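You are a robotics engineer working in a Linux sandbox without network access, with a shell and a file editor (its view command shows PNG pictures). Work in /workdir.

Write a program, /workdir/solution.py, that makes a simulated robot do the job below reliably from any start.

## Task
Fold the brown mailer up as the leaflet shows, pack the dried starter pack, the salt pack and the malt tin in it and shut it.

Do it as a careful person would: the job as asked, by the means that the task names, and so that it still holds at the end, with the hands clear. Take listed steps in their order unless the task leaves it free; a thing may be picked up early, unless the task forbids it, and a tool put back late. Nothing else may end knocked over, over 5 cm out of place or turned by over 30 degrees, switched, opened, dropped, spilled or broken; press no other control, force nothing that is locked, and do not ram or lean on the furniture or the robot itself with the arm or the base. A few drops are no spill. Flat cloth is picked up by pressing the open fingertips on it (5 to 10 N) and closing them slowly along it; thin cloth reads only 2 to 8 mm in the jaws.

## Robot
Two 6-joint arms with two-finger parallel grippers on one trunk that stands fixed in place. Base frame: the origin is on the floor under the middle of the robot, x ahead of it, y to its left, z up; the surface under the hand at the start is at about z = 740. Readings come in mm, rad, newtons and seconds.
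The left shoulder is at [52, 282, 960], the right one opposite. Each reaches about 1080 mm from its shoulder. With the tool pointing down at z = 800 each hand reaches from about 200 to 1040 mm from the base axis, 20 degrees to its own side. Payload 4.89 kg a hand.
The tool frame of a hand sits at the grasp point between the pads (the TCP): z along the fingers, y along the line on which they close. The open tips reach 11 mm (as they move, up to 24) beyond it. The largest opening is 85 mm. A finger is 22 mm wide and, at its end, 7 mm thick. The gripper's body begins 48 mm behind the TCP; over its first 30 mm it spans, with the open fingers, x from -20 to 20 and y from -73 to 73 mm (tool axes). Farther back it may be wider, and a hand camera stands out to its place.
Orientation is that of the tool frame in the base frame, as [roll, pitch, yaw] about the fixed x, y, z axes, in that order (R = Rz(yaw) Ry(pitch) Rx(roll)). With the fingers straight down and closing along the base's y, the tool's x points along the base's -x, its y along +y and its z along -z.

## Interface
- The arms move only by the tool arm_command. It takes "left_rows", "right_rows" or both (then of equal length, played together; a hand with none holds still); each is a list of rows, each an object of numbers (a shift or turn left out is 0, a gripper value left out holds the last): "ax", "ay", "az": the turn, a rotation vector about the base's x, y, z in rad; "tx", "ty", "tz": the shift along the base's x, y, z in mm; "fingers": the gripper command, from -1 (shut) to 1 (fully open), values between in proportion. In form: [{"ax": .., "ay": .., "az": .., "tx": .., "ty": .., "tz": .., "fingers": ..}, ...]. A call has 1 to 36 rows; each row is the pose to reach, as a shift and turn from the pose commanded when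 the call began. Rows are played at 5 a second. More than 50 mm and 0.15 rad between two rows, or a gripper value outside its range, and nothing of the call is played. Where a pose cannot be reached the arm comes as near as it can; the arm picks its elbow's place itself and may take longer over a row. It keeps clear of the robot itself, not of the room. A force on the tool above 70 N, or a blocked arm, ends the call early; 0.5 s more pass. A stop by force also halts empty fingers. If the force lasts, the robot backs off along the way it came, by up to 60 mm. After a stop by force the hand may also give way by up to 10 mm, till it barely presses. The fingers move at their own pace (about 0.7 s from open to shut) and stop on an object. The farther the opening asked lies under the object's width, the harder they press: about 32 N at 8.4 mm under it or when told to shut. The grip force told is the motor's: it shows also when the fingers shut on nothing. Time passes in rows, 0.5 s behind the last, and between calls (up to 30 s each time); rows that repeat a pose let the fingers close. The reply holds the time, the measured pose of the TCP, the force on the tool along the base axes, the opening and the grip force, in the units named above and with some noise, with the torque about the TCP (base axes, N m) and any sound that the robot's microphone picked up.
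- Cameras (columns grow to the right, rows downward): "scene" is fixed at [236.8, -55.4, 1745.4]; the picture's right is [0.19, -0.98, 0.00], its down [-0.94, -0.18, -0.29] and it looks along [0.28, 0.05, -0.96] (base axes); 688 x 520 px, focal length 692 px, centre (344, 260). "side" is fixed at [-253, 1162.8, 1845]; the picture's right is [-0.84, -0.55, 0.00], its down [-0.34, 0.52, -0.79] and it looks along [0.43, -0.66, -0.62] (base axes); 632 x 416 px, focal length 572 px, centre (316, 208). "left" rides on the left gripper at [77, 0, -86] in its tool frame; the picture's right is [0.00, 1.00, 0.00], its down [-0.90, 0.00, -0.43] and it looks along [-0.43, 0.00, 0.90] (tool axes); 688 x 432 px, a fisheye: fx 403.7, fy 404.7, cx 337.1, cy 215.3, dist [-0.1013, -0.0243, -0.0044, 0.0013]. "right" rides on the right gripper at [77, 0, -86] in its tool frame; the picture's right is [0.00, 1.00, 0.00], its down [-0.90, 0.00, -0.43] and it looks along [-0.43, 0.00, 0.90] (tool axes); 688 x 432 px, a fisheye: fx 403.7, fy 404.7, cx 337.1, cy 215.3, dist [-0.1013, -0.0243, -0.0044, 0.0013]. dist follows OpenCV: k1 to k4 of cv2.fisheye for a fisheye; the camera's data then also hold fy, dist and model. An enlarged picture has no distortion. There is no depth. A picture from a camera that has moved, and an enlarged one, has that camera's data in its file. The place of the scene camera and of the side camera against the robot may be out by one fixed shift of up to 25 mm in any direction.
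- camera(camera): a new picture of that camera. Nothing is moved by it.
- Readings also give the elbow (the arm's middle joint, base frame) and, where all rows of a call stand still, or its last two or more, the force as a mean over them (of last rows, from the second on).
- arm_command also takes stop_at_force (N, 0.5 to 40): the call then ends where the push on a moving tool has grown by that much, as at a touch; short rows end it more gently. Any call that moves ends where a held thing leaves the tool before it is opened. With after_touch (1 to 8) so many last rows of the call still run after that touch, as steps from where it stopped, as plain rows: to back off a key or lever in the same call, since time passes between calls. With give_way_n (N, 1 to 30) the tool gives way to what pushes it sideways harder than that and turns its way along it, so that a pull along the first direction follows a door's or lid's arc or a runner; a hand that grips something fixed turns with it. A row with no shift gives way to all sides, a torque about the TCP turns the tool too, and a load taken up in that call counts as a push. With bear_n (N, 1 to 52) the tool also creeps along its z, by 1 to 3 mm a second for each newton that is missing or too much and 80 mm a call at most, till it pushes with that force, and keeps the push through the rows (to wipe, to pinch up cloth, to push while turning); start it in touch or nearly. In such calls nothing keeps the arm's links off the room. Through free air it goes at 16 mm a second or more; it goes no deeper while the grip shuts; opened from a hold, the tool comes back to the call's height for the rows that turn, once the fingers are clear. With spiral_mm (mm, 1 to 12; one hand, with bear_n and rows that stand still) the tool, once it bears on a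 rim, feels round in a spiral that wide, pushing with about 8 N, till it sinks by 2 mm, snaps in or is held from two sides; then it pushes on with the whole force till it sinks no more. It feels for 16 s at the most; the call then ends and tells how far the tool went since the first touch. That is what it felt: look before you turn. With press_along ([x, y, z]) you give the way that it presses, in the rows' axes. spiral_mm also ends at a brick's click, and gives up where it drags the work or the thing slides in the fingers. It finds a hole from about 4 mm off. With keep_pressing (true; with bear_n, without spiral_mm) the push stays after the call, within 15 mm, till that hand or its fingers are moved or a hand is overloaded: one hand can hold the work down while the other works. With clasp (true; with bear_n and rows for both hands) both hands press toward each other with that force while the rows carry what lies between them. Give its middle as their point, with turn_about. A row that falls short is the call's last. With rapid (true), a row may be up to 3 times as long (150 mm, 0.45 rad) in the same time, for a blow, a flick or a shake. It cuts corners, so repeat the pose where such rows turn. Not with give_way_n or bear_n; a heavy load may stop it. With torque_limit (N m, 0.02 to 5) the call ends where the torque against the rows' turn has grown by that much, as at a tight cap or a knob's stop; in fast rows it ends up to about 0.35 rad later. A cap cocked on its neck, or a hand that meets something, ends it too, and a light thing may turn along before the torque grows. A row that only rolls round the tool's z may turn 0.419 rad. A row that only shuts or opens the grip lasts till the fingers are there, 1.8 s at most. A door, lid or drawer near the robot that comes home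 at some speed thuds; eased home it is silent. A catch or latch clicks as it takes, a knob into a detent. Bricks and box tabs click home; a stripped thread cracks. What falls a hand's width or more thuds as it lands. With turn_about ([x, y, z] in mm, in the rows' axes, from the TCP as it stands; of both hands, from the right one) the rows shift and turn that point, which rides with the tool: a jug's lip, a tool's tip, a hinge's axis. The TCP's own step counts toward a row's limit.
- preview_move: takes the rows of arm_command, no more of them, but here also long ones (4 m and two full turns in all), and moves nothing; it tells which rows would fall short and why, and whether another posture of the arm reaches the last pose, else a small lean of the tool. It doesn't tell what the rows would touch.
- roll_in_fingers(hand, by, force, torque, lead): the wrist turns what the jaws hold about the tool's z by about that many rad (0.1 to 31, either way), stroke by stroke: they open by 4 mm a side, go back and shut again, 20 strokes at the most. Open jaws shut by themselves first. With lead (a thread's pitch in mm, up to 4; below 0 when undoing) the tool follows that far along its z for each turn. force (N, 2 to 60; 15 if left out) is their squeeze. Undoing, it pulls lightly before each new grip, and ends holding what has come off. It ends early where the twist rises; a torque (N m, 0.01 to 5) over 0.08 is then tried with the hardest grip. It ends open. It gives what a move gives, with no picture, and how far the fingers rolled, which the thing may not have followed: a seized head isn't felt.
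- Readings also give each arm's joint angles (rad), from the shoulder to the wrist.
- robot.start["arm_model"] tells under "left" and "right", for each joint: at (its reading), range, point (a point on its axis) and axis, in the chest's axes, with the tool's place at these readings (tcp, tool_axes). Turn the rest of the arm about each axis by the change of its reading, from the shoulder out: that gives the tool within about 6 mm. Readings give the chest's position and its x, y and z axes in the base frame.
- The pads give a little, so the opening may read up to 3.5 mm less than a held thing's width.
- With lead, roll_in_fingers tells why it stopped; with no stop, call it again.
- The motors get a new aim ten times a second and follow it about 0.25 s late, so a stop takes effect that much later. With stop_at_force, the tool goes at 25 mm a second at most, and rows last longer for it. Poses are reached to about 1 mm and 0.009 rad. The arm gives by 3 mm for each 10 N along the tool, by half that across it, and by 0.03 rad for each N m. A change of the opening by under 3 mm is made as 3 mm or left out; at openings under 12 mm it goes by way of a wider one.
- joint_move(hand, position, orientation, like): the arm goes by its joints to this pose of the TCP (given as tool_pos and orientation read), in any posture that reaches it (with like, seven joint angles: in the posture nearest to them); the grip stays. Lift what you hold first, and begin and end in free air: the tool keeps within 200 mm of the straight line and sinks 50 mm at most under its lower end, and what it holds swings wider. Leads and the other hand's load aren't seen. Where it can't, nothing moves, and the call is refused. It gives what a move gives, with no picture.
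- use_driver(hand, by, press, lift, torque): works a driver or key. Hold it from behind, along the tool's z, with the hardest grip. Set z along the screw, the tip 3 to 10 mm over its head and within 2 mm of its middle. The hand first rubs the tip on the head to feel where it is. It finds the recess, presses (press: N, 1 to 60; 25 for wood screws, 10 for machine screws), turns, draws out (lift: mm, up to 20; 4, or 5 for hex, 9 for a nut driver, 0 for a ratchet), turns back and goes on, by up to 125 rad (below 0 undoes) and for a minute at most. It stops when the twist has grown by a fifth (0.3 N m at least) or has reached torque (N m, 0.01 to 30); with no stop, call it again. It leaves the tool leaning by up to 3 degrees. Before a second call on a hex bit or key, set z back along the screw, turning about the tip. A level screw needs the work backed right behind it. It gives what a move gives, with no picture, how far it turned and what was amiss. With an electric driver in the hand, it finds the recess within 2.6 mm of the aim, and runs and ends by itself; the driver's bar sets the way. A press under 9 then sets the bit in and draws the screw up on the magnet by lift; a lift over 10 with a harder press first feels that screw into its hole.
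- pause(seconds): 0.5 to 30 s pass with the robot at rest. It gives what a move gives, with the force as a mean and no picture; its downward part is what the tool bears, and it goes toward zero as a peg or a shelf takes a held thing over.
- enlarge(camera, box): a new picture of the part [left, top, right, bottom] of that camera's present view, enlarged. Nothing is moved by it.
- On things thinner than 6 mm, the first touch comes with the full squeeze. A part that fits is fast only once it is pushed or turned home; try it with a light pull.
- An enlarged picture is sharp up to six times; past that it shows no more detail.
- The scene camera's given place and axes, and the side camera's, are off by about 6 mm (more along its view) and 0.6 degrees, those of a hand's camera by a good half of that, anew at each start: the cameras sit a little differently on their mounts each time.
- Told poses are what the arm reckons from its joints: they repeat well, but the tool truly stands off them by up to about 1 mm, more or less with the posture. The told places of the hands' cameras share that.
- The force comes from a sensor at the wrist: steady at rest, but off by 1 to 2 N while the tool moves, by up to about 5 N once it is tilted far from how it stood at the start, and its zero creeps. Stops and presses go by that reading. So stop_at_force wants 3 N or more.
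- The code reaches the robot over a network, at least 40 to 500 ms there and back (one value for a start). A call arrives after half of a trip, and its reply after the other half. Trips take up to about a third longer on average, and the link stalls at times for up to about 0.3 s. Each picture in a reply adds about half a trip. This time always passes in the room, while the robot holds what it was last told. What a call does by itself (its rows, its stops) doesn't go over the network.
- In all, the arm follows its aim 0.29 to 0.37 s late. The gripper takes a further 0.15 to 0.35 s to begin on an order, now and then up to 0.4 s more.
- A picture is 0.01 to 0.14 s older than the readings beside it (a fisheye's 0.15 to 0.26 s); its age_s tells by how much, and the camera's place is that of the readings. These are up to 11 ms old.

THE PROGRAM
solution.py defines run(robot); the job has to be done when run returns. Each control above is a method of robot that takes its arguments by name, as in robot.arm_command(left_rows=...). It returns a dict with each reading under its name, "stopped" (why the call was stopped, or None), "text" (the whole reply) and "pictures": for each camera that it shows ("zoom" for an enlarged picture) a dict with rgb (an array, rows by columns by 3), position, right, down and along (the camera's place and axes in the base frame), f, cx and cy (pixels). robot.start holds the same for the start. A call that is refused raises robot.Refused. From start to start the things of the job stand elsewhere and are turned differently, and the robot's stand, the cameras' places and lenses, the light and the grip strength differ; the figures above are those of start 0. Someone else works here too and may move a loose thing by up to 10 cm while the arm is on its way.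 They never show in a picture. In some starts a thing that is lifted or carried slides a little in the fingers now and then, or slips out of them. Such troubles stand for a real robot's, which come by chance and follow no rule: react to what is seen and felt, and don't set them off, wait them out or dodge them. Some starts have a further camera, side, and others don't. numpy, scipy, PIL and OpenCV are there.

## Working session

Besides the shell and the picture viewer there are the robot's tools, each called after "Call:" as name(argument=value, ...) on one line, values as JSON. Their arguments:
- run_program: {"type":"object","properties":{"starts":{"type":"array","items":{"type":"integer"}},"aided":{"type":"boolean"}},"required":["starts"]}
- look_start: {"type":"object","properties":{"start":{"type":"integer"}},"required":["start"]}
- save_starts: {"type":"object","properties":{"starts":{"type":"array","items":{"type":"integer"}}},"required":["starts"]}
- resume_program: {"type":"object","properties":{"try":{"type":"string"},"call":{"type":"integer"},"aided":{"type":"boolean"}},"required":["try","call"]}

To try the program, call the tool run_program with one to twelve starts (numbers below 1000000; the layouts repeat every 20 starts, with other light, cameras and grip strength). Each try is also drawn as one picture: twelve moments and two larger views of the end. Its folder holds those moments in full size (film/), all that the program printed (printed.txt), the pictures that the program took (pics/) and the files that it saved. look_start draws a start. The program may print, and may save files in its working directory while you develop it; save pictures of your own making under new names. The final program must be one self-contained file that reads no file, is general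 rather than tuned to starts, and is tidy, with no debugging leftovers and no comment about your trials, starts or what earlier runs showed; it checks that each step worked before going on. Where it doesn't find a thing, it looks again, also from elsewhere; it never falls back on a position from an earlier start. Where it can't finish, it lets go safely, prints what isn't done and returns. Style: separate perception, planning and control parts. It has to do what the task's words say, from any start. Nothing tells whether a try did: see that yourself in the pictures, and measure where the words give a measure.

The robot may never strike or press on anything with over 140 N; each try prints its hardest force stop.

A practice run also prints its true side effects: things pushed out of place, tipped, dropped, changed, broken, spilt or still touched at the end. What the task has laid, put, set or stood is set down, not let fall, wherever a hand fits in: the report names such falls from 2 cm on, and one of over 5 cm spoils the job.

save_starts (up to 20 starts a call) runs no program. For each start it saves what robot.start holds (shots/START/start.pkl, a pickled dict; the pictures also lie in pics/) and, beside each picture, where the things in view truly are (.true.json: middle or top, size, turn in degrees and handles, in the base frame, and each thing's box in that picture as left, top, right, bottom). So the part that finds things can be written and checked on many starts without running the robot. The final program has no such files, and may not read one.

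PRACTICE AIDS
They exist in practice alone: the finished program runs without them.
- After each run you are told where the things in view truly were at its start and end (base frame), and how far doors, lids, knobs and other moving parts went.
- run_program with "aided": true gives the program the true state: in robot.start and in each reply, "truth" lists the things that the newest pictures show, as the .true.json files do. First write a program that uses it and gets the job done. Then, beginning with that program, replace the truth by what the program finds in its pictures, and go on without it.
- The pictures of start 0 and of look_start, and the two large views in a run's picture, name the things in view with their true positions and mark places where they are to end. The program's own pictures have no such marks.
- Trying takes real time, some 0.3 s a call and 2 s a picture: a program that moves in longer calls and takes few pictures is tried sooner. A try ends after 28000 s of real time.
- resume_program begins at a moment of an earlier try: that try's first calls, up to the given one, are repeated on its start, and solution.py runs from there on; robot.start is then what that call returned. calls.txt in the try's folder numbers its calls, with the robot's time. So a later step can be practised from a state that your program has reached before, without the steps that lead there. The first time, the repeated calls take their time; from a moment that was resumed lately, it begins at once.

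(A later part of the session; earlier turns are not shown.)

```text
truly, at the start (base frame, mm): brown mailer middle [460.0, 281.0, 741.0], turned 1.0 degrees; dried starter pack middle [476.0, -79.0, 748.0], turned 37.0 degrees; brown mailer inside top [460.0, 285.0, 743.0], turned 1.0 degrees; salt pack middle [432.0, 39.0, 748.0], turned -177.0 degrees; malt tin middle [509.0, -169.0, 748.0], turned 22.0 degrees; jar seal middle [495.0, -250.0, 745.0], turned -90.0 degrees; lid disc middle [590.0, -260.0, 750.0], turned -90.0 degrees; brown mailer lid middle [458.0, 443.0, 741.0], turned to -0.0 degrees (shut 90.0, open 0.0); brown mailer right lid wing middle [563.0, 444.0, 741.0], turned to 0.0 degrees (shut 90.0, open 0.0); brown mailer back wall middle [459.0, 363.0, 741.0], turned to -0.0 degrees (shut 90.0, open 0.0); brown mailer tuck flap middle [458.0, 520.0, 741.0], turned to -0.0 degrees (shut 90.0, open 0.0); brown mailer right back ear middle [572.0, 362.0, 741.0], turned to 0.0 degrees (shut 90.0, open 0.0); brown mailer left lid wing middle [354.0, 442.0, 741.0], turned to 0.0 degrees (shut 90.0, open 0.0); stoneware weight middle [405.0, -260.0, 752.0], turned -90.0 degrees; brown mailer left back ear middle [347.0, 360.0, 741.0], turned to 0.0 degrees (shut 90.0, open 0.0); brown mailer right outer wall middle [584.0, 282.0, 741.0], turned to -0.0 degrees (shut 90.0, open 0.0)
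truly, at the end (base frame, mm): brown mailer middle [417.0, 219.0, 741.0], turned 0.0 degrees; dried starter pack middle [363.0, 215.0, 751.0], turned 89.0 degrees; brown mailer inside top [417.0, 223.0, 743.0], turned 0.0 degrees; salt pack middle [422.0, 221.0, 751.0], turned -90.0 degrees; malt tin middle [470.0, 242.0, 751.0], turned 113.0 degrees; airlock bell middle [405.0, -440.0, 755.0], turned -90.0 degrees; airlock block middle [590.0, -520.0, 750.0], turned -90.0 degrees; raisin jar middle [525.0, -390.0, 799.0], turned -90.0 degrees; mill deck middle [540.0, -943.0, 758.0], turned -90.0 degrees; deck rest middle [540.0, -943.0, 746.0], turned -90.0 degrees; bored bung middle [405.0, -345.0, 749.0], turned -90.0 degrees; yellow t-shirt middle [542.0, 789.0, 766.0], its own corners (two of the hem, then the upper outer ends) [[560.0, 781.0, 741.0], [526.0, 840.0, 741.0], [504.0, 876.0, 745.0], [608.0, 716.0, 741.0]], the middle of its top edge [542.0, 904.0, 741.0], 24% lying open
truly, parts that move: brown mailer lid turns from 90 (shut) to 0 (open) degrees: -0 at the start, -2.5 to 91.5 on the way, 91.5 at the end; brown mailer right lid wing turns from 90 (shut) to 0 (open) degrees: 0 at the start, 0 to 160.1 on the way, 91.3 at the end; brown mailer back wall turns from 90 (shut) to 0 (open) degrees: -0 at the start, -0 to 91.3 on the way, 91 at the end; brown mailer tuck flap turns from 90 (shut) to 0 (open) degrees: -0 at the start, -0.5 to 109.7 on the way, 88.1 at the end; brown mailer right back ear turns from 90 (shut) to 0 (open) degrees: 0 at the start, -3.3 to 146.9 on the way, 89.5 at the end; brown mailer left lid wing turns from 90 (shut) to 0 (open) degrees: 0 at the start, -1.3 to 160.1 on the way, 91.6 at the end; brown mailer left back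 ear turns from 90 (shut) to 0 (open) degrees: 0 at the start, -1.1 to 149.6 on the way, 89.5 at the end; brown mailer right outer wall turns from 90 (shut) to 0 (open) degrees: -0 at the start, -0 to 90.4 on the way, 89.6 at the end
The mailer is folded, packed and shut.

start 124: the program ran to its end; ended at 834 s after 426 calls; force stops 0; side effects: none; picture: runs/050_start124/film.png
truly, at the start (base frame, mm): brown mailer middle [382.0, 115.0, 741.0], turned -25.0 degrees; dried starter pack middle [330.0, -101.0, 748.0], turned 0.0 degrees; brown mailer inside top [384.0, 119.0, 743.0], turned -25.0 degrees; salt pack middle [487.0, -98.0, 748.0], turned 31.0 degrees; malt tin middle [594.0, -118.0, 748.0], turned -118.0 degrees; leaflet middle [754.0, -440.0, 873.0], turned -90.0 degrees; lid disc middle [540.0, -310.0, 750.0], turned -90.0 degrees; raisin jar middle [475.0, -440.0, 799.0], turned -90.0 degrees; jar seal middle [445.0, -300.0, 745.0], turned -90.0 degrees; brown mailer right lid wing middle [546.0, 218.0, 741.0], turned to 0.0 degrees (shut 90.0, open 0.0); leaflet middle [797.0, 129.0, 873.0], turned -93.0 degrees; brown mailer right back ear middle [518.0, 140.0, 741.0], turned to 0.0 degrees (shut 90.0, open 0.0); brown mailer lid middle [451.0, 262.0, 741.0], turned to -0.0 degrees (shut 90.0, open 0.0); brown mailer right wall top middle [525.0, 48.0, 741.0], turned to -0.0 degrees (shut 90.0, open 0.0); brown mailer right outer wall middle [495.0, 62.0, 741.0], turned to -0.0 degrees (shut 90.0, open 0.0); brown mailer right inner wall middle [555.0, 34.0, 741.0], turned to -0.0 degrees (shut 90.0, open 0.0)
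truly, at the end (base frame, mm): brown mailer middle [441.0, 219.0, 741.0], turned 1.0 degrees; dried starter pack middle [385.0, 215.0, 751.0], turned 89.0 degrees; brown mailer inside top [441.0, 223.0, 743.0], turned 1.0 degrees; salt pack middle [446.0, 222.0, 751.0], turned 91.0 degrees; malt tin middle [495.0, 245.0, 751.0], turned -24.0 degrees; airlock block middle [540.0, -570.0, 750.0], turned -90.0 degrees; raisin jar middle [475.0, -440.0, 799.0], turned -90.0 degrees; airlock bell middle [355.0, -490.0, 755.0], turned -90.0 degrees; bored bung middle [355.0, -395.0, 749.0], turned -90.0 degrees; yellow t-shirt middle [492.0, 739.0, 766.0], its own corners (two of the hem, then the upper outer ends) [[510.0, 731.0, 741.0], [476.0, 790.0, 741.0], [454.0, 826.0, 745.0], [558.0, 666.0, 741.0]], the middle of its top edge [492.0, 854.0, 741.0], 24% lying open; mill deck middle [490.0, -993.0, 758.0], turned -90.0 degrees; leaflet middle [754.0, -440.0, 873.0], turned -90.0 degrees; deck rest middle [490.0, -993.0, 746.0], turned -90.0 degrees
truly, parts that move: brown mailer right lid wing turns from 90 (shut) to 0 (open) degrees: 0 at the start, 0 to 158.5 on the way, 90.4 at the end; brown mailer right back ear turns from 90 (shut) to 0 (open) degrees: 0 at the start, -3.3 to 148.9 on the way, 89.5 at the end; brown mailer lid turns from 90 (shut) to 0 (open) degrees: -0 at the start, -2.3 to 91 on the way, 91 at the end; brown mailer right wall top turns from 90 (shut) to 0 (open) degrees: -0 at the start, -0.6 to 99.3 on the way, 93.6 at the end; brown mailer right outer wall turns from 90 (shut) to 0 (open) degrees: -0 at the start, -0 to 90.4 on the way, 89.6 at the end; brown mailer right inner wall turns from 90 (shut) to 0 (open) degrees: -0 at the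 start, -0 to 109.3 on the way, 85.7 at the end; brown mailer right front ear turns from 90 (shut) to 0 (open) degrees: -0 at the start, -19 to 158.1 on the way, 89.4 at the end; brown mailer back wall turns from 90 (shut) to 0 (open) degrees: -0 at the start, -0 to 91.3 on the way, 90.9 at the end
The mailer is folded, packed and shut.

start 125: the program ran to its end; ended at 828 s after 432 calls; force stops 0; side effects: none; picture: runs/050_start125/film.png
truly, at the start (base frame, mm): brown mailer middle [415.0, 243.0, 741.0], turned -15.0 degrees; dried starter pack middle [334.0, -53.0, 748.0], turned 18.0 degrees; brown mailer inside top [416.0, 247.0, 743.0], turned -15.0 degrees; salt pack middle [523.0, -31.0, 748.0], turned 23.0 degrees; malt tin middle [300.0, 48.0, 748.0], turned 123.0 degrees; brown mailer lid middle [456.0, 401.0, 741.0], turned to -0.0 degrees (shut 90.0, open 0.0); brown mailer back wall middle [436.0, 323.0, 741.0], turned to -0.0 degrees (shut 90.0, open 0.0); brown mailer right lid wing middle [557.0, 374.0, 741.0], turned to 0.0 degrees (shut 90.0, open 0.0); brown mailer tuck flap middle [475.0, 475.0, 741.0], turned to -0.0 degrees (shut 90.0, open 0.0); brown mailer right back ear middle [544.0, 293.0, 741.0], turned to 0.0 degrees (shut 90.0, open 0.0); brown mailer left lid wing middle [355.0, 427.0, 741.0], turned to 0.0 degrees (shut 90.0, open 0.0); lid disc middle [540.0, -210.0, 750.0], turned -90.0 degrees; brown mailer left back ear middle [327.0, 350.0, 741.0], turned to 0.0 degrees (shut 90.0, open 0.0); jar seal middle [445.0, -200.0, 745.0], turned -90.0 degrees; brown mailer right outer wall middle [535.0, 212.0, 741.0], turned to -0.0 degrees (shut 90.0, open 0.0); brown mailer right wall top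 middle [568.0, 204.0, 741.0], turned to -0.0 degrees (shut 90.0, open 0.0)
truly, at the end (base frame, mm): brown mailer middle [417.0, 220.0, 741.0], turned 0.0 degrees; dried starter pack middle [363.0, 215.0, 751.0], turned 88.0 degrees; brown mailer inside top [417.0, 224.0, 743.0], turned 0.0 degrees; salt pack middle [423.0, 224.0, 751.0], turned 90.0 degrees; malt tin middle [473.0, 242.0, 751.0], turned -147.0 degrees; airlock block middle [540.0, -470.0, 750.0], turned -90.0 degrees; mill deck middle [490.0, -893.0, 758.0], turned -90.0 degrees; airlock bell middle [355.0, -390.0, 755.0], turned -90.0 degrees; notched side panel middle [614.0, -902.0, 783.0], turned -90.0 degrees; yellow t-shirt middle [492.0, 839.0, 766.0], its own corners (two of the hem, then the upper outer ends) [[510.0, 831.0, 741.0], [476.0, 890.0, 741.0], [454.0, 926.0, 745.0], [558.0, 766.0, 741.0]], the middle of its top edge [492.0, 954.0, 741.0], 24% lying open; raisin jar middle [475.0, -340.0, 799.0], turned -90.0 degrees; plain back panel middle [650.0, -902.0, 783.0], turned -90.0 degrees; notched side panel middle [686.0, -902.0, 783.0], turned -90.0 degrees; panel rack middle [650.0, -902.0, 750.0], turned -90.0 degrees
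truly, parts that move: brown mailer lid turns from 90 (shut) to 0 (open) degrees: -0 at the start, -2.3 to 91.5 on the way, 91.5 at the end; brown mailer back wall turns from 90 (shut) to 0 (open) degrees: -0 at the start, -0 to 91.3 on the way, 91.1 at the end; brown mailer right lid wing turns from 90 (shut) to 0 (open) degrees: 0 at the start, 0 to 158.9 on the way, 90.5 at the end; brown mailer tuck flap turns from 90 (shut) to 0 (open) degrees: -0 at the start, -0 to 109.3 on the way, 88.1 at the end; brown mailer right back ear turns from 90 (shut) to 0 (open) degrees: 0 at the start, -3.1 to 147.6 on the way, 89.5 at the end; brown mailer left lid wing turns from 90 (shut) to 0 (open) degrees: 0 at the start, -1.3 to 159.8 on the way, 91 at the end; brown mailer left back ear turns from 90 (shut) to 0 (open) degrees: 0 at the start, -1.2 to 149.5 on the way, 89.5 at the end; brown mailer right outer wall turns from 90 (shut) to 0 (open) degrees: -0 at the start, -0 to 90.4 on the way, 89.5 at the end
The mailer is folded, packed and shut.

start 126: the program ran to its end; ended at 828 s after 424 calls; force stops 0; side effects: none; picture: runs/050_start126/film.png
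truly, at the start (base frame, mm): brown mailer middle [461.0, 383.0, 741.0], turned -62.0 degrees; dried starter pack middle [340.0, 76.0, 748.0], turned 114.0 degrees; brown mailer inside top [465.0, 385.0, 743.0], turned -62.0 degrees; salt pack middle [504.0, -16.0, 748.0], turned 157.0 degrees; malt tin middle [607.0, -55.0, 748.0], turned -163.0 degrees; brown mailer left outer wall middle [402.0, 492.0, 741.0], turned to -0.0 degrees (shut 90.0, open 0.0); brown mailer left back ear middle [479.0, 520.0, 741.0], turned to 0.0 degrees (shut 90.0, open 0.0); brown mailer left wall top middle [386.0, 522.0, 741.0], turned to -0.0 degrees (shut 90.0, open 0.0); brown mailer left front ear middle [337.0, 444.0, 741.0], turned to -0.0 degrees (shut 90.0, open 0.0); brown mailer back wall middle [533.0, 422.0, 741.0], turned to -0.0 degrees (shut 90.0, open 0.0); brown mailer left inner wall middle [371.0, 551.0, 741.0], turned to -0.0 degrees (shut 90.0, open 0.0); brown mailer front wall middle [389.0, 344.0, 741.0], turned to 0.0 degrees (shut 90.0, open 0.0); brown mailer left lid wing middle [555.0, 552.0, 741.0], turned to 0.0 degrees (shut 90.0, open 0.0); brown mailer lid middle [604.0, 460.0, 741.0], turned to -0.0 degrees (shut 90.0, open 0.0); brown mailer right back ear middle [585.0, 322.0, 741.0], turned to 0.0 degrees (shut 90.0, open 0.0); brown mailer right outer wall middle [520.0, 274.0, 741.0], turned to -0.0 degrees (shut 90.0, open 0.0)
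truly, at the end (base frame, mm): brown mailer middle [456.0, 219.0, 741.0], turned 1.0 degrees; dried starter pack middle [403.0, 220.0, 751.0], turned -90.0 degrees; brown mailer inside top [456.0, 223.0, 743.0], turned 1.0 degrees; salt pack middle [461.0, 224.0, 751.0], turned -89.0 degrees; malt tin middle [513.0, 242.0, 751.0], turned -73.0 degrees; mill deck middle [540.0, -893.0, 758.0], turned -90.0 degrees; airlock block middle [590.0, -470.0, 750.0], turned -90.0 degrees; airlock bell middle [405.0, -390.0, 755.0], turned -90.0 degrees; deck rest middle [540.0, -893.0, 746.0], turned -90.0 degrees; raisin jar middle [525.0, -340.0, 799.0], turned -90.0 degrees; notched side panel middle [664.0, -902.0, 783.0], turned -90.0 degrees; yellow t-shirt middle [542.0, 839.0, 766.0], its own corners (two of the hem, then the upper outer ends) [[560.0, 831.0, 741.0], [526.0, 890.0, 741.0], [504.0, 926.0, 745.0], [608.0, 766.0, 741.0]], the middle of its top edge [542.0, 954.0, 741.0], 24% lying open; plain back panel middle [700.0, -902.0, 783.0], turned -90.0 degrees
truly, parts that move: brown mailer left outer wall turns from 90 (shut) to 0 (open) degrees: -0 at the start, -0 to 90.4 on the way, 89.6 at the end; brown mailer left back ear turns from 90 (shut) to 0 (open) degrees: 0 at the start, -1.1 to 149.6 on the way, 89.5 at the end; brown mailer left wall top turns from 90 (shut) to 0 (open) degrees: -0 at the start, -0 to 99.2 on the way, 94.4 at the end; brown mailer left front ear turns from 90 (shut) to 0 (open) degrees: -0 at the start, -19.5 to 155.8 on the way, 89.4 at the end; brown mailer back wall turns from 90 (shut) to 0 (open) degrees: -0 at the start, -0 to 91.3 on the way, 91 at the end; brown mailer left inner wall turns from 90 (shut) to 0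 (open) degrees: -0 at the start, -0 to 109 on the way, 84.9 at the end; brown mailer front wall turns from 90 (shut) to 0 (open) degrees: 0 at the start, 0 to 145 on the way, 89.3 at the end; brown mailer left lid wing turns from 90 (shut) to 0 (open) degrees: 0 at the start, -1.3 to 159.7 on the way, 91.2 at the end
The mailer is folded, packed and shut.

start 127: the program ran to its end; ended at 891 s after 428 calls; force stops 0; side effects: none; picture: runs/050_start127/film.png
truly, at the start (base frame, mm): brown mailer middle [346.0, 205.0, 741.0], turned -56.0 degrees; dried starter pack middle [537.0, -163.0, 748.0], turned 2.0 degrees; brown mailer inside top [350.0, 207.0, 743.0], turned -56.0 degrees; salt pack middle [309.0, -123.0, 748.0], turned -22.0 degrees; malt tin middle [446.0, -111.0, 748.0], turned 141.0 degrees; lid disc middle [490.0, -310.0, 750.0], turned -90.0 degrees; jar seal middle [395.0, -300.0, 745.0], turned -90.0 degrees; brown mailer tuck flap middle [544.0, 340.0, 741.0], turned to -0.0 degrees (shut 90.0, open 0.0); raisin jar middle [425.0, -440.0, 799.0], turned -90.0 degrees; leaflet middle [704.0, -440.0, 873.0], turned -90.0 degrees; brown mailer right lid wing middle [539.0, 210.0, 741.0], turned to 0.0 degrees (shut 90.0, open 0.0); stoneware weight middle [305.0, -310.0, 752.0], turned -90.0 degrees; brown mailer lid middle [481.0, 297.0, 741.0], turned to -0.0 degrees (shut 90.0, open 0.0); leaflet middle [737.0, 30.0, 873.0], turned -96.0 degrees; brown mailer right inner wall middle [454.0, 47.0, 741.0], turned to -0.0 degrees (shut 90.0, open 0.0); bored bung middle [305.0, -395.0, 749.0], turned -90.0 degrees
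truly, at the end (base frame, mm): brown mailer middle [434.0, 220.0, 741.0], turned 1.0 degrees; dried starter pack middle [380.0, 218.0, 751.0], turned 88.0 degrees; brown mailer inside top [434.0, 224.0, 743.0], turned 1.0 degrees; salt pack middle [440.0, 225.0, 751.0], turned 90.0 degrees; malt tin middle [488.0, 244.0, 751.0], turned -129.0 degrees; airlock block middle [490.0, -570.0, 750.0], turned -90.0 degrees; raisin jar middle [425.0, -440.0, 799.0], turned -90.0 degrees; airlock bell middle [305.0, -490.0, 755.0], turned -90.0 degrees; yellow t-shirt middle [442.0, 739.0, 766.0], its own corners (two of the hem, then the upper outer ends) [[460.0, 731.0, 741.0], [426.0, 790.0, 741.0], [404.0, 826.0, 745.0], [508.0, 666.0, 741.0]], the middle of its top edge [442.0, 854.0, 741.0], 24% lying open; leaflet middle [704.0, -440.0, 873.0], turned -90.0 degrees; bored bung middle [305.0, -395.0, 749.0], turned -90.0 degrees; mill deck middle [440.0, -993.0, 758.0], turned -90.0 degrees; deck rest middle [440.0, -993.0, 746.0], turned -90.0 degrees
truly, parts that move: brown mailer tuck flap turns from 90 (shut) to 0 (open) degrees: -0 at the start, -0.7 to 109.9 on the way, 88.2 at the end; brown mailer right lid wing turns from 90 (shut) to 0 (open) degrees: 0 at the start, 0 to 156.3 on the way, 89.7 at the end; brown mailer lid turns from 90 (shut) to 0 (open) degrees: -0 at the start, -2.4 to 91.4 on the way, 91.4 at the end; brown mailer right inner wall turns from 90 (shut) to 0 (open) degrees: -0 at the start, -0 to 109.3 on the way, 85.6 at the end; brown mailer right wall top turns from 90 (shut) to 0 (open) degrees: -0 at the start, -0.6 to 99 on the way, 93.7 at the end; brown mailer right outer wall turns from 90 (shut) to 0 (open) degrees: -0 at the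 start, -0 to 90.4 on the way, 89.6 at the end; brown mailer left lid wing turns from 90 (shut) to 0 (open) degrees: 0 at the start, -1.4 to 157.2 on the way, 90 at the end; brown mailer left back ear turns from 90 (shut) to 0 (open) degrees: 0 at the start, -1.1 to 149.4 on the way, 89.5 at the end
The mailer is folded, packed and shut.

start 129: the program ran to its end; ended at 970 s after 432 calls; force stops 0; side effects: none; picture: runs/050_start129/film.png
truly, at the start (base frame, mm): brown mailer middle [447.0, 167.0, 741.0], turned -5.0 degrees; dried starter pack middle [365.0, -16.0, 748.0], turned -142.0 degrees; brown mailer inside top [448.0, 171.0, 743.0], turned -5.0 degrees; salt pack middle [590.0, -28.0, 748.0], turned 178.0 degrees; malt tin middle [457.0, -138.0, 748.0], turned -106.0 degrees; leaflet middle [797.0, 151.0, 873.0], turned -84.0 degrees; leaflet middle [754.0, -440.0, 873.0], turned -90.0 degrees; lid disc middle [540.0, -310.0, 750.0], turned -90.0 degrees; brown mailer right lid wing middle [567.0, 319.0, 741.0], turned to 0.0 degrees (shut 90.0, open 0.0); brown mailer right back ear middle [567.0, 236.0, 741.0], turned to 0.0 degrees (shut 90.0, open 0.0); brown mailer right inner wall middle [637.0, 149.0, 741.0], turned to -0.0 degrees (shut 90.0, open 0.0); raisin jar middle [475.0, -440.0, 799.0], turned -90.0 degrees; jar seal middle [445.0, -300.0, 745.0], turned -90.0 degrees; brown mailer right wall top middle [605.0, 152.0, 741.0], turned to -0.0 degrees (shut 90.0, open 0.0); brown mailer right outer wall middle [571.0, 155.0, 741.0], turned to -0.0 degrees (shut 90.0, open 0.0); brown mailer lid middle [463.0, 329.0, 741.0], turned to -0.0 degrees (shut 90.0, open 0.0)
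truly, at the end (base frame, mm): brown mailer middle [456.0, 219.0, 741.0], turned 0.0 degrees; dried starter pack middle [404.0, 215.0, 751.0], turned -92.0 degrees; brown mailer inside top [456.0, 223.0, 743.0], turned 0.0 degrees; salt pack middle [462.0, 222.0, 751.0], turned -90.0 degrees; malt tin middle [512.0, 242.0, 751.0], turned -13.0 degrees; airlock block middle [540.0, -570.0, 750.0], turned -90.0 degrees; raisin jar middle [475.0, -440.0, 799.0], turned -90.0 degrees; airlock bell middle [355.0, -490.0, 755.0], turned -90.0 degrees; bored bung middle [355.0, -395.0, 749.0], turned -90.0 degrees; yellow t-shirt middle [492.0, 739.0, 766.0], its own corners (two of the hem, then the upper outer ends) [[510.0, 731.0, 741.0], [476.0, 790.0, 741.0], [454.0, 826.0, 745.0], [558.0, 666.0, 741.0]], the middle of its top edge [492.0, 854.0, 741.0], 24% lying open; mill deck middle [490.0, -993.0, 758.0], turned -90.0 degrees; leaflet middle [754.0, -440.0, 873.0], turned -90.0 degrees; deck rest middle [490.0, -993.0, 746.0], turned -90.0 degrees
truly, parts that move: brown mailer right lid wing turns from 90 (shut) to 0 (open) degrees: 0 at the start, 0 to 159.1 on the way, 91.3 at the end; brown mailer right back ear turns from 90 (shut) to 0 (open) degrees: 0 at the start, -3.2 to 149.5 on the way, 89.5 at the end; brown mailer right inner wall turns from 90 (shut) to 0 (open) degrees: -0 at the start, -0 to 109.4 on the way, 86 at the end; brown mailer right wall top turns from 90 (shut) to 0 (open) degrees: -0 at the start, -0.6 to 99.1 on the way, 93.3 at the end; brown mailer right outer wall turns from 90 (shut) to 0 (open) degrees: -0 at the start, -0 to 90.4 on the way, 89.6 at the end; brown mailer lid turns from 90 (shut) to 0 (open) degrees: -0 at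 the start, -2.6 to 91.1 on the way, 91.1 at the end; brown mailer right front ear turns from 90 (shut) to 0 (open) degrees: -0 at the start, -18.9 to 153.7 on the way, 89.4 at the end; brown mailer left lid wing turns from 90 (shut) to 0 (open) degrees: 0 at the start, -1.3 to 159.9 on the way, 92 at the end
The mailer is folded, packed and shut.

start 132: the program ran to its end; ended at 947 s after 445 calls; force stops 0; side effects: none; picture: runs/050_start132/film.png
truly, at the start (base frame, mm): brown mailer middle [439.0, 241.0, 741.0], turned -108.0 degrees; dried starter pack middle [321.0, -150.0, 748.0], turned -120.0 degrees; brown mailer inside top [443.0, 240.0, 743.0], turned -108.0 degrees; salt pack middle [378.0, -28.0, 748.0], turned -34.0 degrees; malt tin middle [488.0, -95.0, 748.0], turned 145.0 degrees; lid disc middle [540.0, -260.0, 750.0], turned -90.0 degrees; jar seal middle [445.0, -250.0, 745.0], turned -90.0 degrees; brown mailer left back ear middle [550.0, 324.0, 741.0], turned to 0.0 degrees (shut 90.0, open 0.0); brown mailer left lid wing middle [625.0, 291.0, 741.0], turned to 0.0 degrees (shut 90.0, open 0.0); brown mailer left inner wall middle [497.0, 423.0, 741.0], turned to -0.0 degrees (shut 90.0, open 0.0); brown mailer left wall top middle [487.0, 392.0, 741.0], turned to -0.0 degrees (shut 90.0, open 0.0); raisin jar middle [475.0, -390.0, 799.0], turned -90.0 degrees; brown mailer left outer wall middle [477.0, 359.0, 741.0], turned to -0.0 degrees (shut 90.0, open 0.0); stoneware weight middle [355.0, -260.0, 752.0], turned -90.0 degrees; brown mailer back wall middle [517.0, 216.0, 741.0], turned to -0.0 degrees (shut 90.0, open 0.0); brown mailer lid middle [594.0, 192.0, 741.0], turned to -0.0 degrees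 (shut 90.0, open 0.0)
truly, at the end (base frame, mm): brown mailer middle [457.0, 218.0, 741.0], turned 1.0 degrees; dried starter pack middle [401.0, 215.0, 751.0], turned -91.0 degrees; brown mailer inside top [457.0, 222.0, 743.0], turned 1.0 degrees; salt pack middle [461.0, 223.0, 751.0], turned 91.0 degrees; malt tin middle [512.0, 245.0, 751.0], turned -118.0 degrees; airlock block middle [540.0, -520.0, 750.0], turned -90.0 degrees; airlock bell middle [355.0, -440.0, 755.0], turned -90.0 degrees; raisin jar middle [475.0, -390.0, 799.0], turned -90.0 degrees; mill deck middle [490.0, -943.0, 758.0], turned -90.0 degrees; yellow t-shirt middle [492.0, 789.0, 766.0], its own corners (two of the hem, then the upper outer ends) [[510.0, 781.0, 741.0], [476.0, 840.0, 741.0], [454.0, 876.0, 745.0], [558.0, 716.0, 741.0]], the middle of its top edge [492.0, 904.0, 741.0], 24% lying open; deck rest middle [490.0, -943.0, 746.0], turned -90.0 degrees; notched side panel middle [614.0, -952.0, 783.0], turned -90.0 degrees; bored bung middle [355.0, -345.0, 749.0], turned -90.0 degrees; plain back panel middle [650.0, -952.0, 783.0], turned -90.0 degrees
truly, parts that move: brown mailer left back ear turns from 90 (shut) to 0 (open) degrees: 0 at the start, -1.2 to 148.3 on the way, 89.5 at the end; brown mailer left lid wing turns from 90 (shut) to 0 (open) degrees: 0 at the start, -1.4 to 158 on the way, 90.3 at the end; brown mailer left inner wall turns from 90 (shut) to 0 (open) degrees: -0 at the start, -0 to 109.4 on the way, 85.1 at the end; brown mailer left wall top turns from 90 (shut) to 0 (open) degrees: -0 at the start, -0 to 99.5 on the way, 94.2 at the end; brown mailer left outer wall turns from 90 (shut) to 0 (open) degrees: -0 at the start, -0 to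 90.4 on the way, 89.6 at the end; brown mailer back wall turns from 90 (shut) to 0 (open) degrees: -0 at the start, -0 to 91.3 on the way, 91.2 at the end; brown mailer lid turns from 90 (shut) to 0 (open) degrees: -0 at the start, -2.4 to 91.5 on the way, 91.5 at the end; brown mailer right lid wing turns from 90 (shut) to 0 (open) degrees: 0 at the start, 0 to 157.8 on the way, 90.5 at the end
The mailer is folded, packed and shut.

start 133: the program ran to its end; ended at 834 s after 425 calls; force stops 0; side effects: none; picture: runs/050_start133/film.png
truly, at the start (base frame, mm): brown mailer middle [427.0, 122.0, 741.0], turned 11.0 degrees; dried starter pack middle [274.0, -76.0, 748.0], turned -179.0 degrees; brown mailer inside top [426.0, 126.0, 743.0], turned 11.0 degrees; salt pack middle [440.0, -134.0, 748.0], turned 10.0 degrees; malt tin middle [503.0, -47.0, 748.0], turned -96.0 degrees; lid disc middle [490.0, -260.0, 750.0], turned -90.0 degrees; leaflet middle [704.0, -390.0, 873.0], turned -90.0 degrees; brown mailer right back ear middle [522.0, 223.0, 741.0], turned to 0.0 degrees (shut 90.0, open 0.0); brown mailer right lid wing middle [499.0, 302.0, 741.0], turned to 0.0 degrees (shut 90.0, open 0.0); brown mailer right outer wall middle [548.0, 146.0, 741.0], turned to -0.0 degrees (shut 90.0, open 0.0); brown mailer right wall top middle [582.0, 152.0, 741.0], turned to -0.0 degrees (shut 90.0, open 0.0); brown mailer back wall middle [411.0, 203.0, 741.0], turned to -0.0 degrees (shut 90.0, open 0.0); brown mailer right inner wall middle [614.0, 158.0, 741.0], turned to -0.0 degrees (shut 90.0, open 0.0); brown mailer lid middle [396.0, 282.0, 741.0], turned to -0.0 degrees (shut 90.0, open 0.0); jar seal middle [395.0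, -250.0, 745.0], turned -90.0 degrees; raisin jar middle [425.0, -390.0, 799.0], turned -90.0 degrees
truly, at the end (base frame, mm): brown mailer middle [455.0, 220.0, 741.0], turned 0.0 degrees; dried starter pack middle [402.0, 215.0, 751.0], turned -92.0 degrees; brown mailer inside top [455.0, 224.0, 743.0], turned 0.0 degrees; salt pack middle [461.0, 224.0, 751.0], turned 90.0 degrees; malt tin middle [511.0, 243.0, 751.0], turned -4.0 degrees; airlock block middle [490.0, -520.0, 750.0], turned -90.0 degrees; raisin jar middle [425.0, -390.0, 799.0], turned -90.0 degrees; yellow t-shirt middle [442.0, 789.0, 766.0], its own corners (two of the hem, then the upper outer ends) [[460.0, 781.0, 741.0], [426.0, 840.0, 741.0], [404.0, 876.0, 745.0], [508.0, 716.0, 741.0]], the middle of its top edge [442.0, 904.0, 741.0], 24% lying open; airlock bell middle [305.0, -440.0, 755.0], turned -90.0 degrees; mill deck middle [440.0, -943.0, 758.0], turned -90.0 degrees; deck rest middle [440.0, -943.0, 746.0], turned -90.0 degrees; notched side panel middle [564.0, -952.0, 783.0], turned -90.0 degrees; plain back panel middle [600.0, -952.0, 783.0], turned -90.0 degrees; leaflet middle [704.0, -390.0, 873.0], turned -90.0 degrees; notched side panel middle [636.0, -952.0, 783.0], turned -90.0 degrees; bored bung middle [305.0, -345.0, 749.0], turned -90.0 degrees
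truly, parts that move: brown mailer right back ear turns from 90 (shut) to 0 (open) degrees: 0 at the start, -2.9 to 150.5 on the way, 89.5 at the end; brown mailer right lid wing turns from 90 (shut) to 0 (open) degrees: 0 at the start, 0 to 158.7 on the way, 90.3 at the end; brown mailer right outer wall turns from 90 (shut) to 0 (open) degrees: -0 at the start, -0 to 90.4 on the way, 89.6 at the end; brown mailer right wall top turns from 90 (shut) to 0 (open) degrees: -0 at the start, -0.6 to 99 on the way, 93.7 at the end; brown mailer back wall turns from 90 (shut) to 0 (open) degrees: -0 at the start, -0 to 91.3 on the way, 91.1 at the end; brown mailer right inner wall turns from 90 (shut) to 0 (open) degrees: -0 at the start, -0 to 109.5 on the way, 85.7 at the end; brown mailer lid turns from 90 (shut) to 0 (open) degrees: -0 at the start, -2.3 to 91.5 on the way, 91.5 at the end; brown mailer right front ear turns from 90 (shut) to 0 (open) degrees: -0 at the start, -20.4 to 156.5 on the way, 89.4 at the end
The mailer is folded, packed and shut.

start 137: the program ran to its end; ended at 902 s after 431 calls; force stops 0; side effects: none; picture: runs/050_start137/film.png
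truly, at the start (base frame, mm): brown mailer middle [352.0, 225.0, 741.0], turned -91.0 degrees; dried starter pack middle [280.0, -66.0, 748.0], turned -133.0 degrees; brown mailer inside top [356.0, 225.0, 743.0], turned -91.0 degrees; salt pack middle [403.0, -46.0, 748.0], turned -62.0 degrees; malt tin middle [516.0, -57.0, 748.0], turned 0.0 degrees; brown mailer left lid wing middle [516.0, 326.0, 741.0], turned to 0.0 degrees (shut 90.0, open 0.0); leaflet middle [756.0, 227.0, 873.0], turned -91.0 degrees; brown mailer tuck flap middle [591.0, 220.0, 741.0], turned to -0.0 degrees (shut 90.0, open 0.0); brown mailer lid middle [514.0, 222.0, 741.0], turned to -0.0 degrees (shut 90.0, open 0.0); brown mailer left back ear middle [434.0, 336.0, 741.0], turned to 0.0 degrees (shut 90.0, open 0.0); brown mailer back wall middle [434.0, 224.0, 741.0], turned to -0.0 degrees (shut 90.0, open 0.0); lid disc middle [490.0, -210.0, 750.0], turned -90.0 degrees; brown mailer left outer wall middle [354.0, 349.0, 741.0], turned to -0.0 degrees (shut 90.0, open 0.0); brown mailer left wall top middle [355.0, 383.0, 741.0], turned to -0.0 degrees (shut 90.0, open 0.0); brown mailer left inner wall middle [355.0, 416.0, 741.0], turned to -0.0 degrees (shut 90.0, open 0.0); brown mailer right lid wing middle [512.0, 118.0, 741.0], turned to 0.0 degrees (shut 90.0, open 0.0)
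truly, at the end (base frame, mm): brown mailer middle [416.0, 221.0, 741.0], turned 0.0 degrees; dried starter pack middle [367.0, 221.0, 751.0], turned -90.0 degrees; brown mailer inside top [416.0, 225.0, 743.0], turned 0.0 degrees; salt pack middle [421.0, 224.0, 751.0], turned 91.0 degrees; malt tin middle [474.0, 245.0, 751.0], turned 97.0 degrees; airlock block middle [490.0, -470.0, 750.0], turned -90.0 degrees; mill deck middle [440.0, -893.0, 758.0], turned -90.0 degrees; yellow t-shirt middle [442.0, 839.0, 766.0], its own corners (two of the hem, then the upper outer ends) [[460.0, 831.0, 741.0], [426.0, 890.0, 741.0], [404.0, 926.0, 745.0], [508.0, 766.0, 741.0]], the middle of its top edge [442.0, 954.0, 741.0], 24% lying open; notched side panel middle [564.0, -902.0, 783.0], turned -90.0 degrees; plain back panel middle [600.0, -902.0, 783.0], turned -90.0 degrees; raisin jar middle [425.0, -340.0, 799.0], turned -90.0 degrees; notched side panel middle [636.0, -902.0, 783.0], turned -90.0 degrees; airlock bell middle [305.0, -390.0, 755.0], turned -90.0 degrees; panel rack middle [600.0, -902.0, 750.0], turned -90.0 degrees
truly, parts that move: brown mailer left lid wing turns from 90 (shut) to 0 (open) degrees: 0 at the start, -1.4 to 160.3 on the way, 91.9 at the end; brown mailer tuck flap turns from 90 (shut) to 0 (open) degrees: -0 at the start, -0.6 to 108.5 on the way, 88.1 at the end; brown mailer lid turns from 90 (shut) to 0 (open) degrees: -0 at the start, -2.8 to 91.5 on the way, 91.5 at the end; brown mailer left back ear turns from 90 (shut) to 0 (open) degrees: 0 at the start, -1.2 to 151.1 on the way, 89.5 at the end; brown mailer back wall turns from 90 (shut) to 0 (open) degrees: -0 at the start, -0 to 91.3 on the way, 91.1 at the end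; brown mailer left outer wall turns from 90 (shut) to 0 (open) degrees: -0 at the start, -0 to 90.4 on the way, 89.6 at the end; brown mailer left wall top turns from 90 (shut) to 0 (open) degrees: -0 at the start, -0 to 99.2 on the way, 93.8 at the end; brown mailer left inner wall turns from 90 (shut) to 0 (open) degrees: -0 at the start, -0 to 109.3 on the way, 85.6 at the end
packing the three things: something was in the fingers' way
The mailer is folded, packed and shut.
```

```bash
cd /workdir; grep -v '   >' runs/050_start138/log.txt | sed -n '/station sides/,/ roll right/p' | cut -c1-190; echo; grep -v 'zzz' runs/050_start138/log.txt | sed -n '/thing malt/,/station lid/p' | cut -c1-170 | grep -A14 -B3 '!!'; echo; grep -A16 -B6 '!!' runs/050_start137/log.txt | cut -c1-220; for n in 0 1 2 3 4 5 6 7 8 9 10 11 12 13 14 15 17 19; do tr '\n' ' ' < /tmp/dry/out$n.txt | cut -c1-120; echo; done
```

```text
 105 t271 station sides 472 278 -90 
 108 t271 look 328 261 -90 L3260 err(-0.2 -1.1 0.0) [lfe~0/-8] [rfe~0/-8] sc 0.93
 113 t285   hold_front right err(-0.0 -0.1 -0.4) bw=78 R[ 0.4 -0.4  6.5] w2.9  
 115 t285 look 327 262 -90 L1610 err(-0.7 -1.2 0.1) [rfe~0/-8] [lfe~-1/-8] sc 0.68
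 117 t293   carry right err(-1.0 -0.9 0.0) bw=75 R[ 1.4 -0.4  3.4] w2.9  
 120 t297 look 473 277 -90 L1420 err(-0.4 -0.7 0.0) [rfe~0/-8] [lfe~-1/-8] sc 0.56
 125 t314   fold_ear left err(-0.5 -0.1 0.1) bw=70 lbe=84 R[ 3.  -1.4  8.7] w2.9  
 127 t314 look 472 277 -90 L1475 err(-0.6 -0.4 0.1) [rfe~0/-8] [lfe~-1/-8] sc 0.56
 132 t331   fold_ear left err(-0.6 -0.4 0.1) lfe=90 R[ 2.1 -0.4  7.6] w2.9  
 136 t335 look 472 277 -90 L1580 err(-0.3 -0.6 0.1) [rfe~0/-8] sc 0.60
 143 t343 look 472 277 -90 L2940 err(-0.4 -0.8 -0.1) [rfe~-1/-8] sc 0.86
 149 t357   hold_front left err(-1.0 -0.3 -0.5) L[ 1.5 -1.1  6. ] w2.9  
 151 t357 look 472 277 -90 L1715 err(-0.7 -0.7 -0.1) [rfe~-1/-8] sc 0.71
 156 t374   fold_ear right err(-0.1 -0.7 0.3) rbe=85 L[0.3 0.2 5.9] w2.9  
 158 t374 look 472 277 -90 L1510 err(-0.3 -0.4 0.2) [rfe~-1/-8] sc 0.71
 163 t391   fold_ear right err(-0.8 -0.5 0.2) rfe=90 L[ 1.1 -0.1  5.4] w2.9  
 167 t394 look 472 277 -90 L1725 err(-0.5 -0.5 0.1) sc 0.73
 172 t405   scoop right err(0.5 -3.6 -0.5) L[-6.5 -2.8 34.2] w3.2  
 175 t416   raise_side right err(-0.0 -3.9 -0.3) L[-3.6 -2.3 35.1] w3.2  
 177 t416 look 475 277 -90 L1695 err(-0.4 -0.8 0.2) sc 0.73
 183 t433 look 475 277 -90 L1150 err(-0.7 -0.6 0.3) sc 0.87
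 188 t444 look 476 277 -90 L3040 err(-0.7 -0.4 0.3) sc 0.87
 195 t459   hold_front left err(-0.2 -0.7 -0.5) L[ 2.1 -2.   6.7] w2.9  
 197 t459 look 476 277 -89 L1635 err(-0.5 -0.3 -0.1) sc 0.71
 201 t469   scoop right err(-0.5 -0.4 -0.2) riw=9 rwt=9 row=17 L[-0.7 -2.2  5.9] w2.9  
 204 t479   raise_side right err(-1.0 -1.0 -0.0) riw=1 L[ 1.6 -0.5  5.1] w2.9  
 206 t479 look 476 277 -89 L1250 err(-0.8 -0.6 -0.0) sc 0.70
 212 t486 look 476 277 -89 L2735 err(-0.9 -0.9 -0.0) rwt=1 row=44 sc 0.86
 218 t499   hold_front right err(0.2 0.3 -0.1) R[-0.3 -0.1  4.7] w2.9  
 220 t499 look 475 278 -89 L1785 err(-0.8 -0.5 -0.2) sc 0.63
 224 t510   scoop left err(-0.8 -0.6 -0.1) liw=6 lwt=7 low=13 R[ 2.4 -1.3  5.1] w2.9  
 227 t520   raise_side left err(-1.0 -0.5 -0.3) liw=1 R[-1.2  0.1  3.9] w2.9  
 229 t520 look 475 278 -89 L1160 err(-0.3 -0.6 -0.1) sc 0.64
 235 t526 look 475 277 -89 L2680 err(-0.2 -0.7 0.0) lwt=1 low=44 sc 0.86
 242 t543   hold_back left err(-1.4 1.3 -0.1) bw=88 L[1.7 0.8 4.4] w2.9  
 244 t543 look 474 277 -89 L1950 err(-0.6 -0.4 0.0) sc 0.83
 247 t556   roll right err(-0.6 -0.2 -0.1) rwt=99 row=90 riw=52 rbe=90 L[0.6 0.5 5.6] w2.9 R[-0.9 -0.9  1.4] w52.5  
 336 t705 station sides 432 286 -90 
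 341 t717 look 473 277 -89 L2500 err(-0.2 -0.7 -0.0) [liw~91/85] [riw~91/85] sc 0.91
 347 t731   hold_front left err(-1.1 -0.3 -0.1) L[ 0.6 -1.6  7.3] w2.9  
 349 t731 look 473 277 -89 L1560 err(-0.8 -1.0 0.0) [liw~91/85] [riw~91/85] sc 0.78
 351 t740   carry left err(-0.2 -1.2 -0.2) L[3.3 1.  7.7] w2.9  
 354 t746 look 432 286 -90 L1565 err(-0.2 -1.0 0.3) [liw~91/85] [riw~91/85] sc 0.81
 360 t758 thing drie 470 59 -88 err [2. 0.] 1 sc 0.64,0.62
 365 t768   pick  err(-0.2 -0.1 0.3) w44.4 
 367 t768 look 431 286 -90 L1825 err(0.1 -0.8 0.4) [riw~91/85] sc 0.92
 375 t782   put  err(0.0 -0.9 0.4)  
 378 t790   shove  err(0.0 -0.9 0.4)  
 383 t794 look 431 286 -90 L2560 err(0.0 -0.9 0.3) [liw~91/85] [riw~91/85] sc 0.84
 384 t794 inside drie True [('malt', array([54., 22., 11.]), 0), ('drie', array([-49.,  -4.,  11.]), 0), ('salt', array([ 386., -104.,    8.]), 0)] sc 0.59
 387 t801 thing salt 326 -99 -88 err [-2.  1.] 1 sc 0.88,0.91
 392 t811   pick  err(-0.1 -0.9 0.3) w40.3 
 394 t811 look 431 286 -90 L1825 err(-0.0 -0.9 0.4) [liw~91/85] sc 0.84
 401 t824   put  err(0.1 -1.1 0.5)  
 406 t829 look 431 286 -90 L2720 err(0.1 -1.0 0.3) [riw~91/85] [liw~91/85] sc 0.79
 407 t829 inside salt True [('malt', array([54., 22., 11.]), 0), ('drie', array([-53.,  -3.,  11.]), 0), ('salt', array([ 6.,  4., 11.]), 0)] sc 0.81
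 412 t840 map edge 181 back 648 {} 
 412 t840 station lid 432 222 -90 
 417 t850 look 431 286 -90 L2705 err(0.1 -1.0 0.3) [riw~91/85] [liw~91/85] sc 0.79
 424 t864   hold_front right err(0.3 0.2 0.1) R[ 1.  -1.1  4.7] w2.9  
 426 t864 look 430 287 -90 L1345 err(-0.5 -1.2 0.2) [riw~91/85] [liw~91/85] sc 0.56
 428 t871   carry right err(-0.3 -1.2 0.2) R[-3.1 -1.2  6.4] w2.9  
 431 t874 look 432 222 -90 L1310 err(-0.4 -1.3 -0.1) [riw~91/85] [liw~91/85] sc 0.59
 437 t897   fold_flap  err(-0.4 -1.3 -0.1) R[ 1.5 -1.   7.6] w2.9  
 439 t897 look 432 221 -90 L1415 err(-0.0 -1.0 -0.2) [riw~91/85] sc 0.53
 444 t914   fold_wing left err(-0.0 -1.0 -0.2) R[ 2.1 -0.7  7.5] w2.9  
 446 t914 look 432 221 -90 L1220 err(-0.3 -0.9 -0.1) [riw~91/85] sc 0.53
 452 t921 look 432 221 -90 L2430 err(-0.1 -1.3 -0.1) llw=90 [riw~91/85] sc 0.78
 459 t935   hold_under_flap left err(-0.2 0.7 -0.3) L[ 0.6 -1.7 10.3] w2.9  
 461 t935 look 430 221 -90 L1280 err(-0.1 -1.2 -0.2) [lwt~88/94] sc 0.55
 466 t952   fold_wing right err(-0.1 -1.3 0.1) L[-1.7 -0.1  9.4] w2.9  
 468 t952 look 430 221 -90 L1080 err(-0.3 -1.1 0.0) [lwt~88/94] sc 0.55
 470 t964   carry left err(-1.1 0.2 0.0) L[-2.1  0.9 10.1] w2.9  
 473 t970 look 431 222 -0 L885 err(-1.6 -0.2 -0.1) sc 0.27
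 479 t987 look 431 222 -0 L950 err(-0.8 -0.4 -0.1) sc 0.71
 483 t999   back_stop  err(-1.6 0.8 0.1) rlw=91 L[-1.8 -0.6 -0.5] w0.0  
 486 t1005 look 432 220 0 L1710 err(-1.3 -0.0 0.2) [lwt~88/94] sc 0.67
 492 t1022   tuck_in  err(-1.5 2.0 0.0) tf=105 bw=91 lid=59 L[-1.4 -1.4 -0.8] w0.0  
 496 t1041   press_lid  err(-1.8 2.2 0.1) lid=91 L[-1.3 -1.5 -1. ] w0.0  
 501 t1048 look 432 218 0 L2310 err(-0.7 -0.0 0.3) tf=89 [lwt~88/94] sc 0.93
 503 t1058 end err(-0.5 0.2 0.1) 

 321 t688   pick  err(-0.3 -0.6 0.2) w44.4 
 323 t688 look 474 277 -89 L1570 err(-0.3 -0.5 0.2) [liw~91/85] sc 0.90
 325 t692     > stopped in row 2 (right hand): the held thing left the tool; the commanded pose is now the measured one 
 326 t694 !! put the thing slipped out of the fingers err(-0.1 -0.6 -0.0) 
 331 t705 look 474 277 -89 L920 err(-0.2 -0.4 0.1) sc 0.90
 332 t705 look 474 277 -89 L945 err(-0.3 -0.4 0.0) sc 0.90
 333 t705 inside drie False [('malt', array([53.4, 22.1, 11. ]), 0), ('drie', array([217.9,  -9.8,   8. ]), 0), ('salt', array([ 374.4, -152.6,    8. ]), 0)] sc 0.10
 336 t705 map edge 189 back 656 {'drie': ['468 60 -90', '798 418 -50', '328 -98 -95'], 'salt': ['328 -100 -90']} sc 0.50,0.39,0.31,0.86,0.41,0.40
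 336 t705 station sides 432 286 -90 
 341 t717 look 473 277 -89 L2500 err(-0.2 -0.7 -0.0) [liw~91/85] [riw~91/85] sc 0.91
 347 t731   hold_front left err(-1.1 -0.3 -0.1) L[ 0.6 -1.6  7.3] w2.9  
 349 t731 look 473 277 -89 L1560 err(-0.8 -1.0 0.0) [liw~91/85] [riw~91/85] sc 0.78
 351 t740   carry left err(-0.2 -1.2 -0.2) L[3.3 1.  7.7] w2.9  
 354 t746 look 432 286 -90 L1565 err(-0.2 -1.0 0.3) [liw~91/85] [riw~91/85] sc 0.81
 360 t758 thing drie 470 59 -88 err [2. 0.] 1 sc 0.64,0.62
 365 t768   pick  err(-0.2 -0.1 0.3) w44.4 
 367 t768 look 431 286 -90 L1825 err(0.1 -0.8 0.4) [riw~91/85] sc 0.92
 375 t782   put  err(0.0 -0.9 0.4)  

 226 t496   seat left err(0.1 0.5 -0.1) lwt=95 liw=86 L[-0.5 -0.3  3.9] w9.6 R[-1.3  2.2  1.6] w9.6  
 231 t502 look 482 336 -90 L1860 err(0.4 0.5 -0.4) fw=89 [lwt~88/95] [riw~91/97] sc 0.85
 238 t516   hold_down left err(0.4 0.5 -0.4) L[-0.2 -3.2 19.3] w0.0  
 245 t529   hold_down right err(0.5 0.5 -0.4) rwt=94 riw=85 R[ 0.3 -3.1 17.3] w0.0  
 250 t533 look 481 336 -90 L2390 err(0.4 0.3 -0.2) [rwt~88/94] [lwt~88/95] [riw~91/85] [liw~91/85] sc 0.95
 253 t539 thing malt 515 -58 -90 err [-1.  -1.5] 0 sc 0.76,0.81
 256 t545 !! pick something was in the fingers' way err(0.3 0.3 -0.2) 
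 261 t556 look 481 335 -90 L955 err(0.7 0.1 -0.1) sc 0.95
 262 t556 look 481 335 -90 L940 err(0.8 0.0 -0.1) sc 0.94
 263 t556 inside malt False [('malt', array([337.,  31.,   8.]), 0), ('drie', array([ 402., -201.,    8.]), 0), ('salt', array([382., -78.,   8.]), 0)] sc -0.18
 266 t556 map edge 188 back 664 {'malt': ['512 0 -90'], 'drie': ['280 -65 -45', '282 30 -130'], 'salt': ['402 -45 -150']} sc 0.68,0.34,0.25,0.71,0.53,0.34,0.86,0.47,0.23
 266 t556 station sides 480 334 -90 
 269 t566 thing malt 512 -2 -90 err [ 0.5 -0.5] -1 sc 0.76,0.81
 274 t576   pick  err(0.9 0.2 -0.2) w46.1 
 275 t576 look 481 335 -90 L935 err(0.9 0.1 -0.2) [rwt~88/94] [riw~91/85] sc 0.94
 282 t588   put  err(0.9 0.1 -0.2)  
 285 t596   shove  err(0.9 0.1 -0.2)  
 289 t601 look 481 335 -90 L1615 err(0.9 0.2 -0.2) [rwt~88/94] [riw~91/85] sc 0.92
 290 t601 inside malt True [('malt', array([56.1, 24.1, 11. ]), 0), ('drie', array([ 401.9, -201.1,    8. ]), 0), ('salt', array([382. , -78.1,   8. ]), 0)] sc 0.49
 293 t606 thing drie 280 -67 -42 err [ 0.5 -1. ] 1 sc 0.75,0.78
 298 t616   pick  err(0.9 -0.0 -0.2) w44.5 
 299 t616 look 481 335 -90 L940 err(0.9 -0.0 -0.2) [rwt~88/94] [riw~91/85] sc 0.92
 306 t630   put  err(0.7 0.2 -0.1)  
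The mailer is folded, packed and shut. 0 sim 743 real 94 {} [array([-48.,   4.,  10.]), array([ 6.,  4., 10.]), array([5

The mailer is folded, packed and shut. 1 sim 737 real 93 {} [array([-49.,   6.,  10.]), array([ 6.,  6., 10.]), array([5

The mailer is folded, packed and shut. 2 sim 753 real 90 {} [array([-49.,   4.,  10.]), array([ 6.,  6., 10.]), array([5

The mailer is folded, packed and shut. 3 sim 723 real 89 {} [array([-47.,   6.,  10.]), array([ 7.,  6., 10.]), array([5

The mailer is folded, packed and shut. 4 sim 732 real 96 {} [array([-49.,   5.,  10.]), array([ 6.,  5., 10.]), array([5

The mailer is folded, packed and shut. 5 sim 730 real 101 {} [array([-48.,   4.,  10.]), array([ 6.,  5., 10.]), array([

The mailer is folded, packed and shut. 6 sim 712 real 113 {} [array([-50.,   4.,  10.]), array([ 5.,  4., 10.]), array([

The mailer is folded, packed and shut. 7 sim 731 real 96 {} [array([-49.,   3.,  10.]), array([ 6.,  5., 10.]), array([5

The mailer is folded, packed and shut. 8 sim 740 real 103 {} [array([-49.,   3.,  10.]), array([ 6.,  6., 10.]), array([

The mailer is folded, packed and shut. 9 sim 731 real 101 {} [array([-49.,   4.,  10.]), array([ 6.,  5., 10.]), array([

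The mailer is folded, packed and shut. 10 sim 736 real 103 {} [array([-49.,   4.,  10.]), array([ 6.,  5., 10.]), array(

The mailer is folded, packed and shut. 11 sim 730 real 97 {} [array([-48.,   5.,  10.]), array([ 6.,  5., 10.]), array([

The mailer is folded, packed and shut. 12 sim 730 real 87 {} [array([-49.,   4.,  10.]), array([ 6.,  5., 10.]), array([

The mailer is folded, packed and shut. 13 sim 734 real 86 {} [array([-49.,   4.,  10.]), array([ 6.,  5., 10.]), array([

The mailer is folded, packed and shut. 14 sim 733 real 84 {} [array([-47.,   8.,  10.]), array([ 8.,  8., 10.]), array([

The mailer is folded, packed and shut. 15 sim 737 real 87 {} [array([-48.,   5.,  10.]), array([ 6.,  5., 10.]), array([

The mailer is folded, packed and shut. 17 sim 729 real 85 {} [array([-48.,   4.,  10.]), array([ 7.,  6., 10.]), array([

The mailer is folded, packed and shut. 19 sim 750 real 86 {} [array([-48.,   5.,  10.]), array([ 6.,  5., 10.]), array([
```

```bash
cd /workdir; ./mk; cp solution.py runs/sol_051.py; python3 -m pyflakes solution.py 2>&1 | head; wc -l solution.py; grep -c Spy solution.py
```

```text
python3.13: No module named pyflakes
1805 solution.py
0
```

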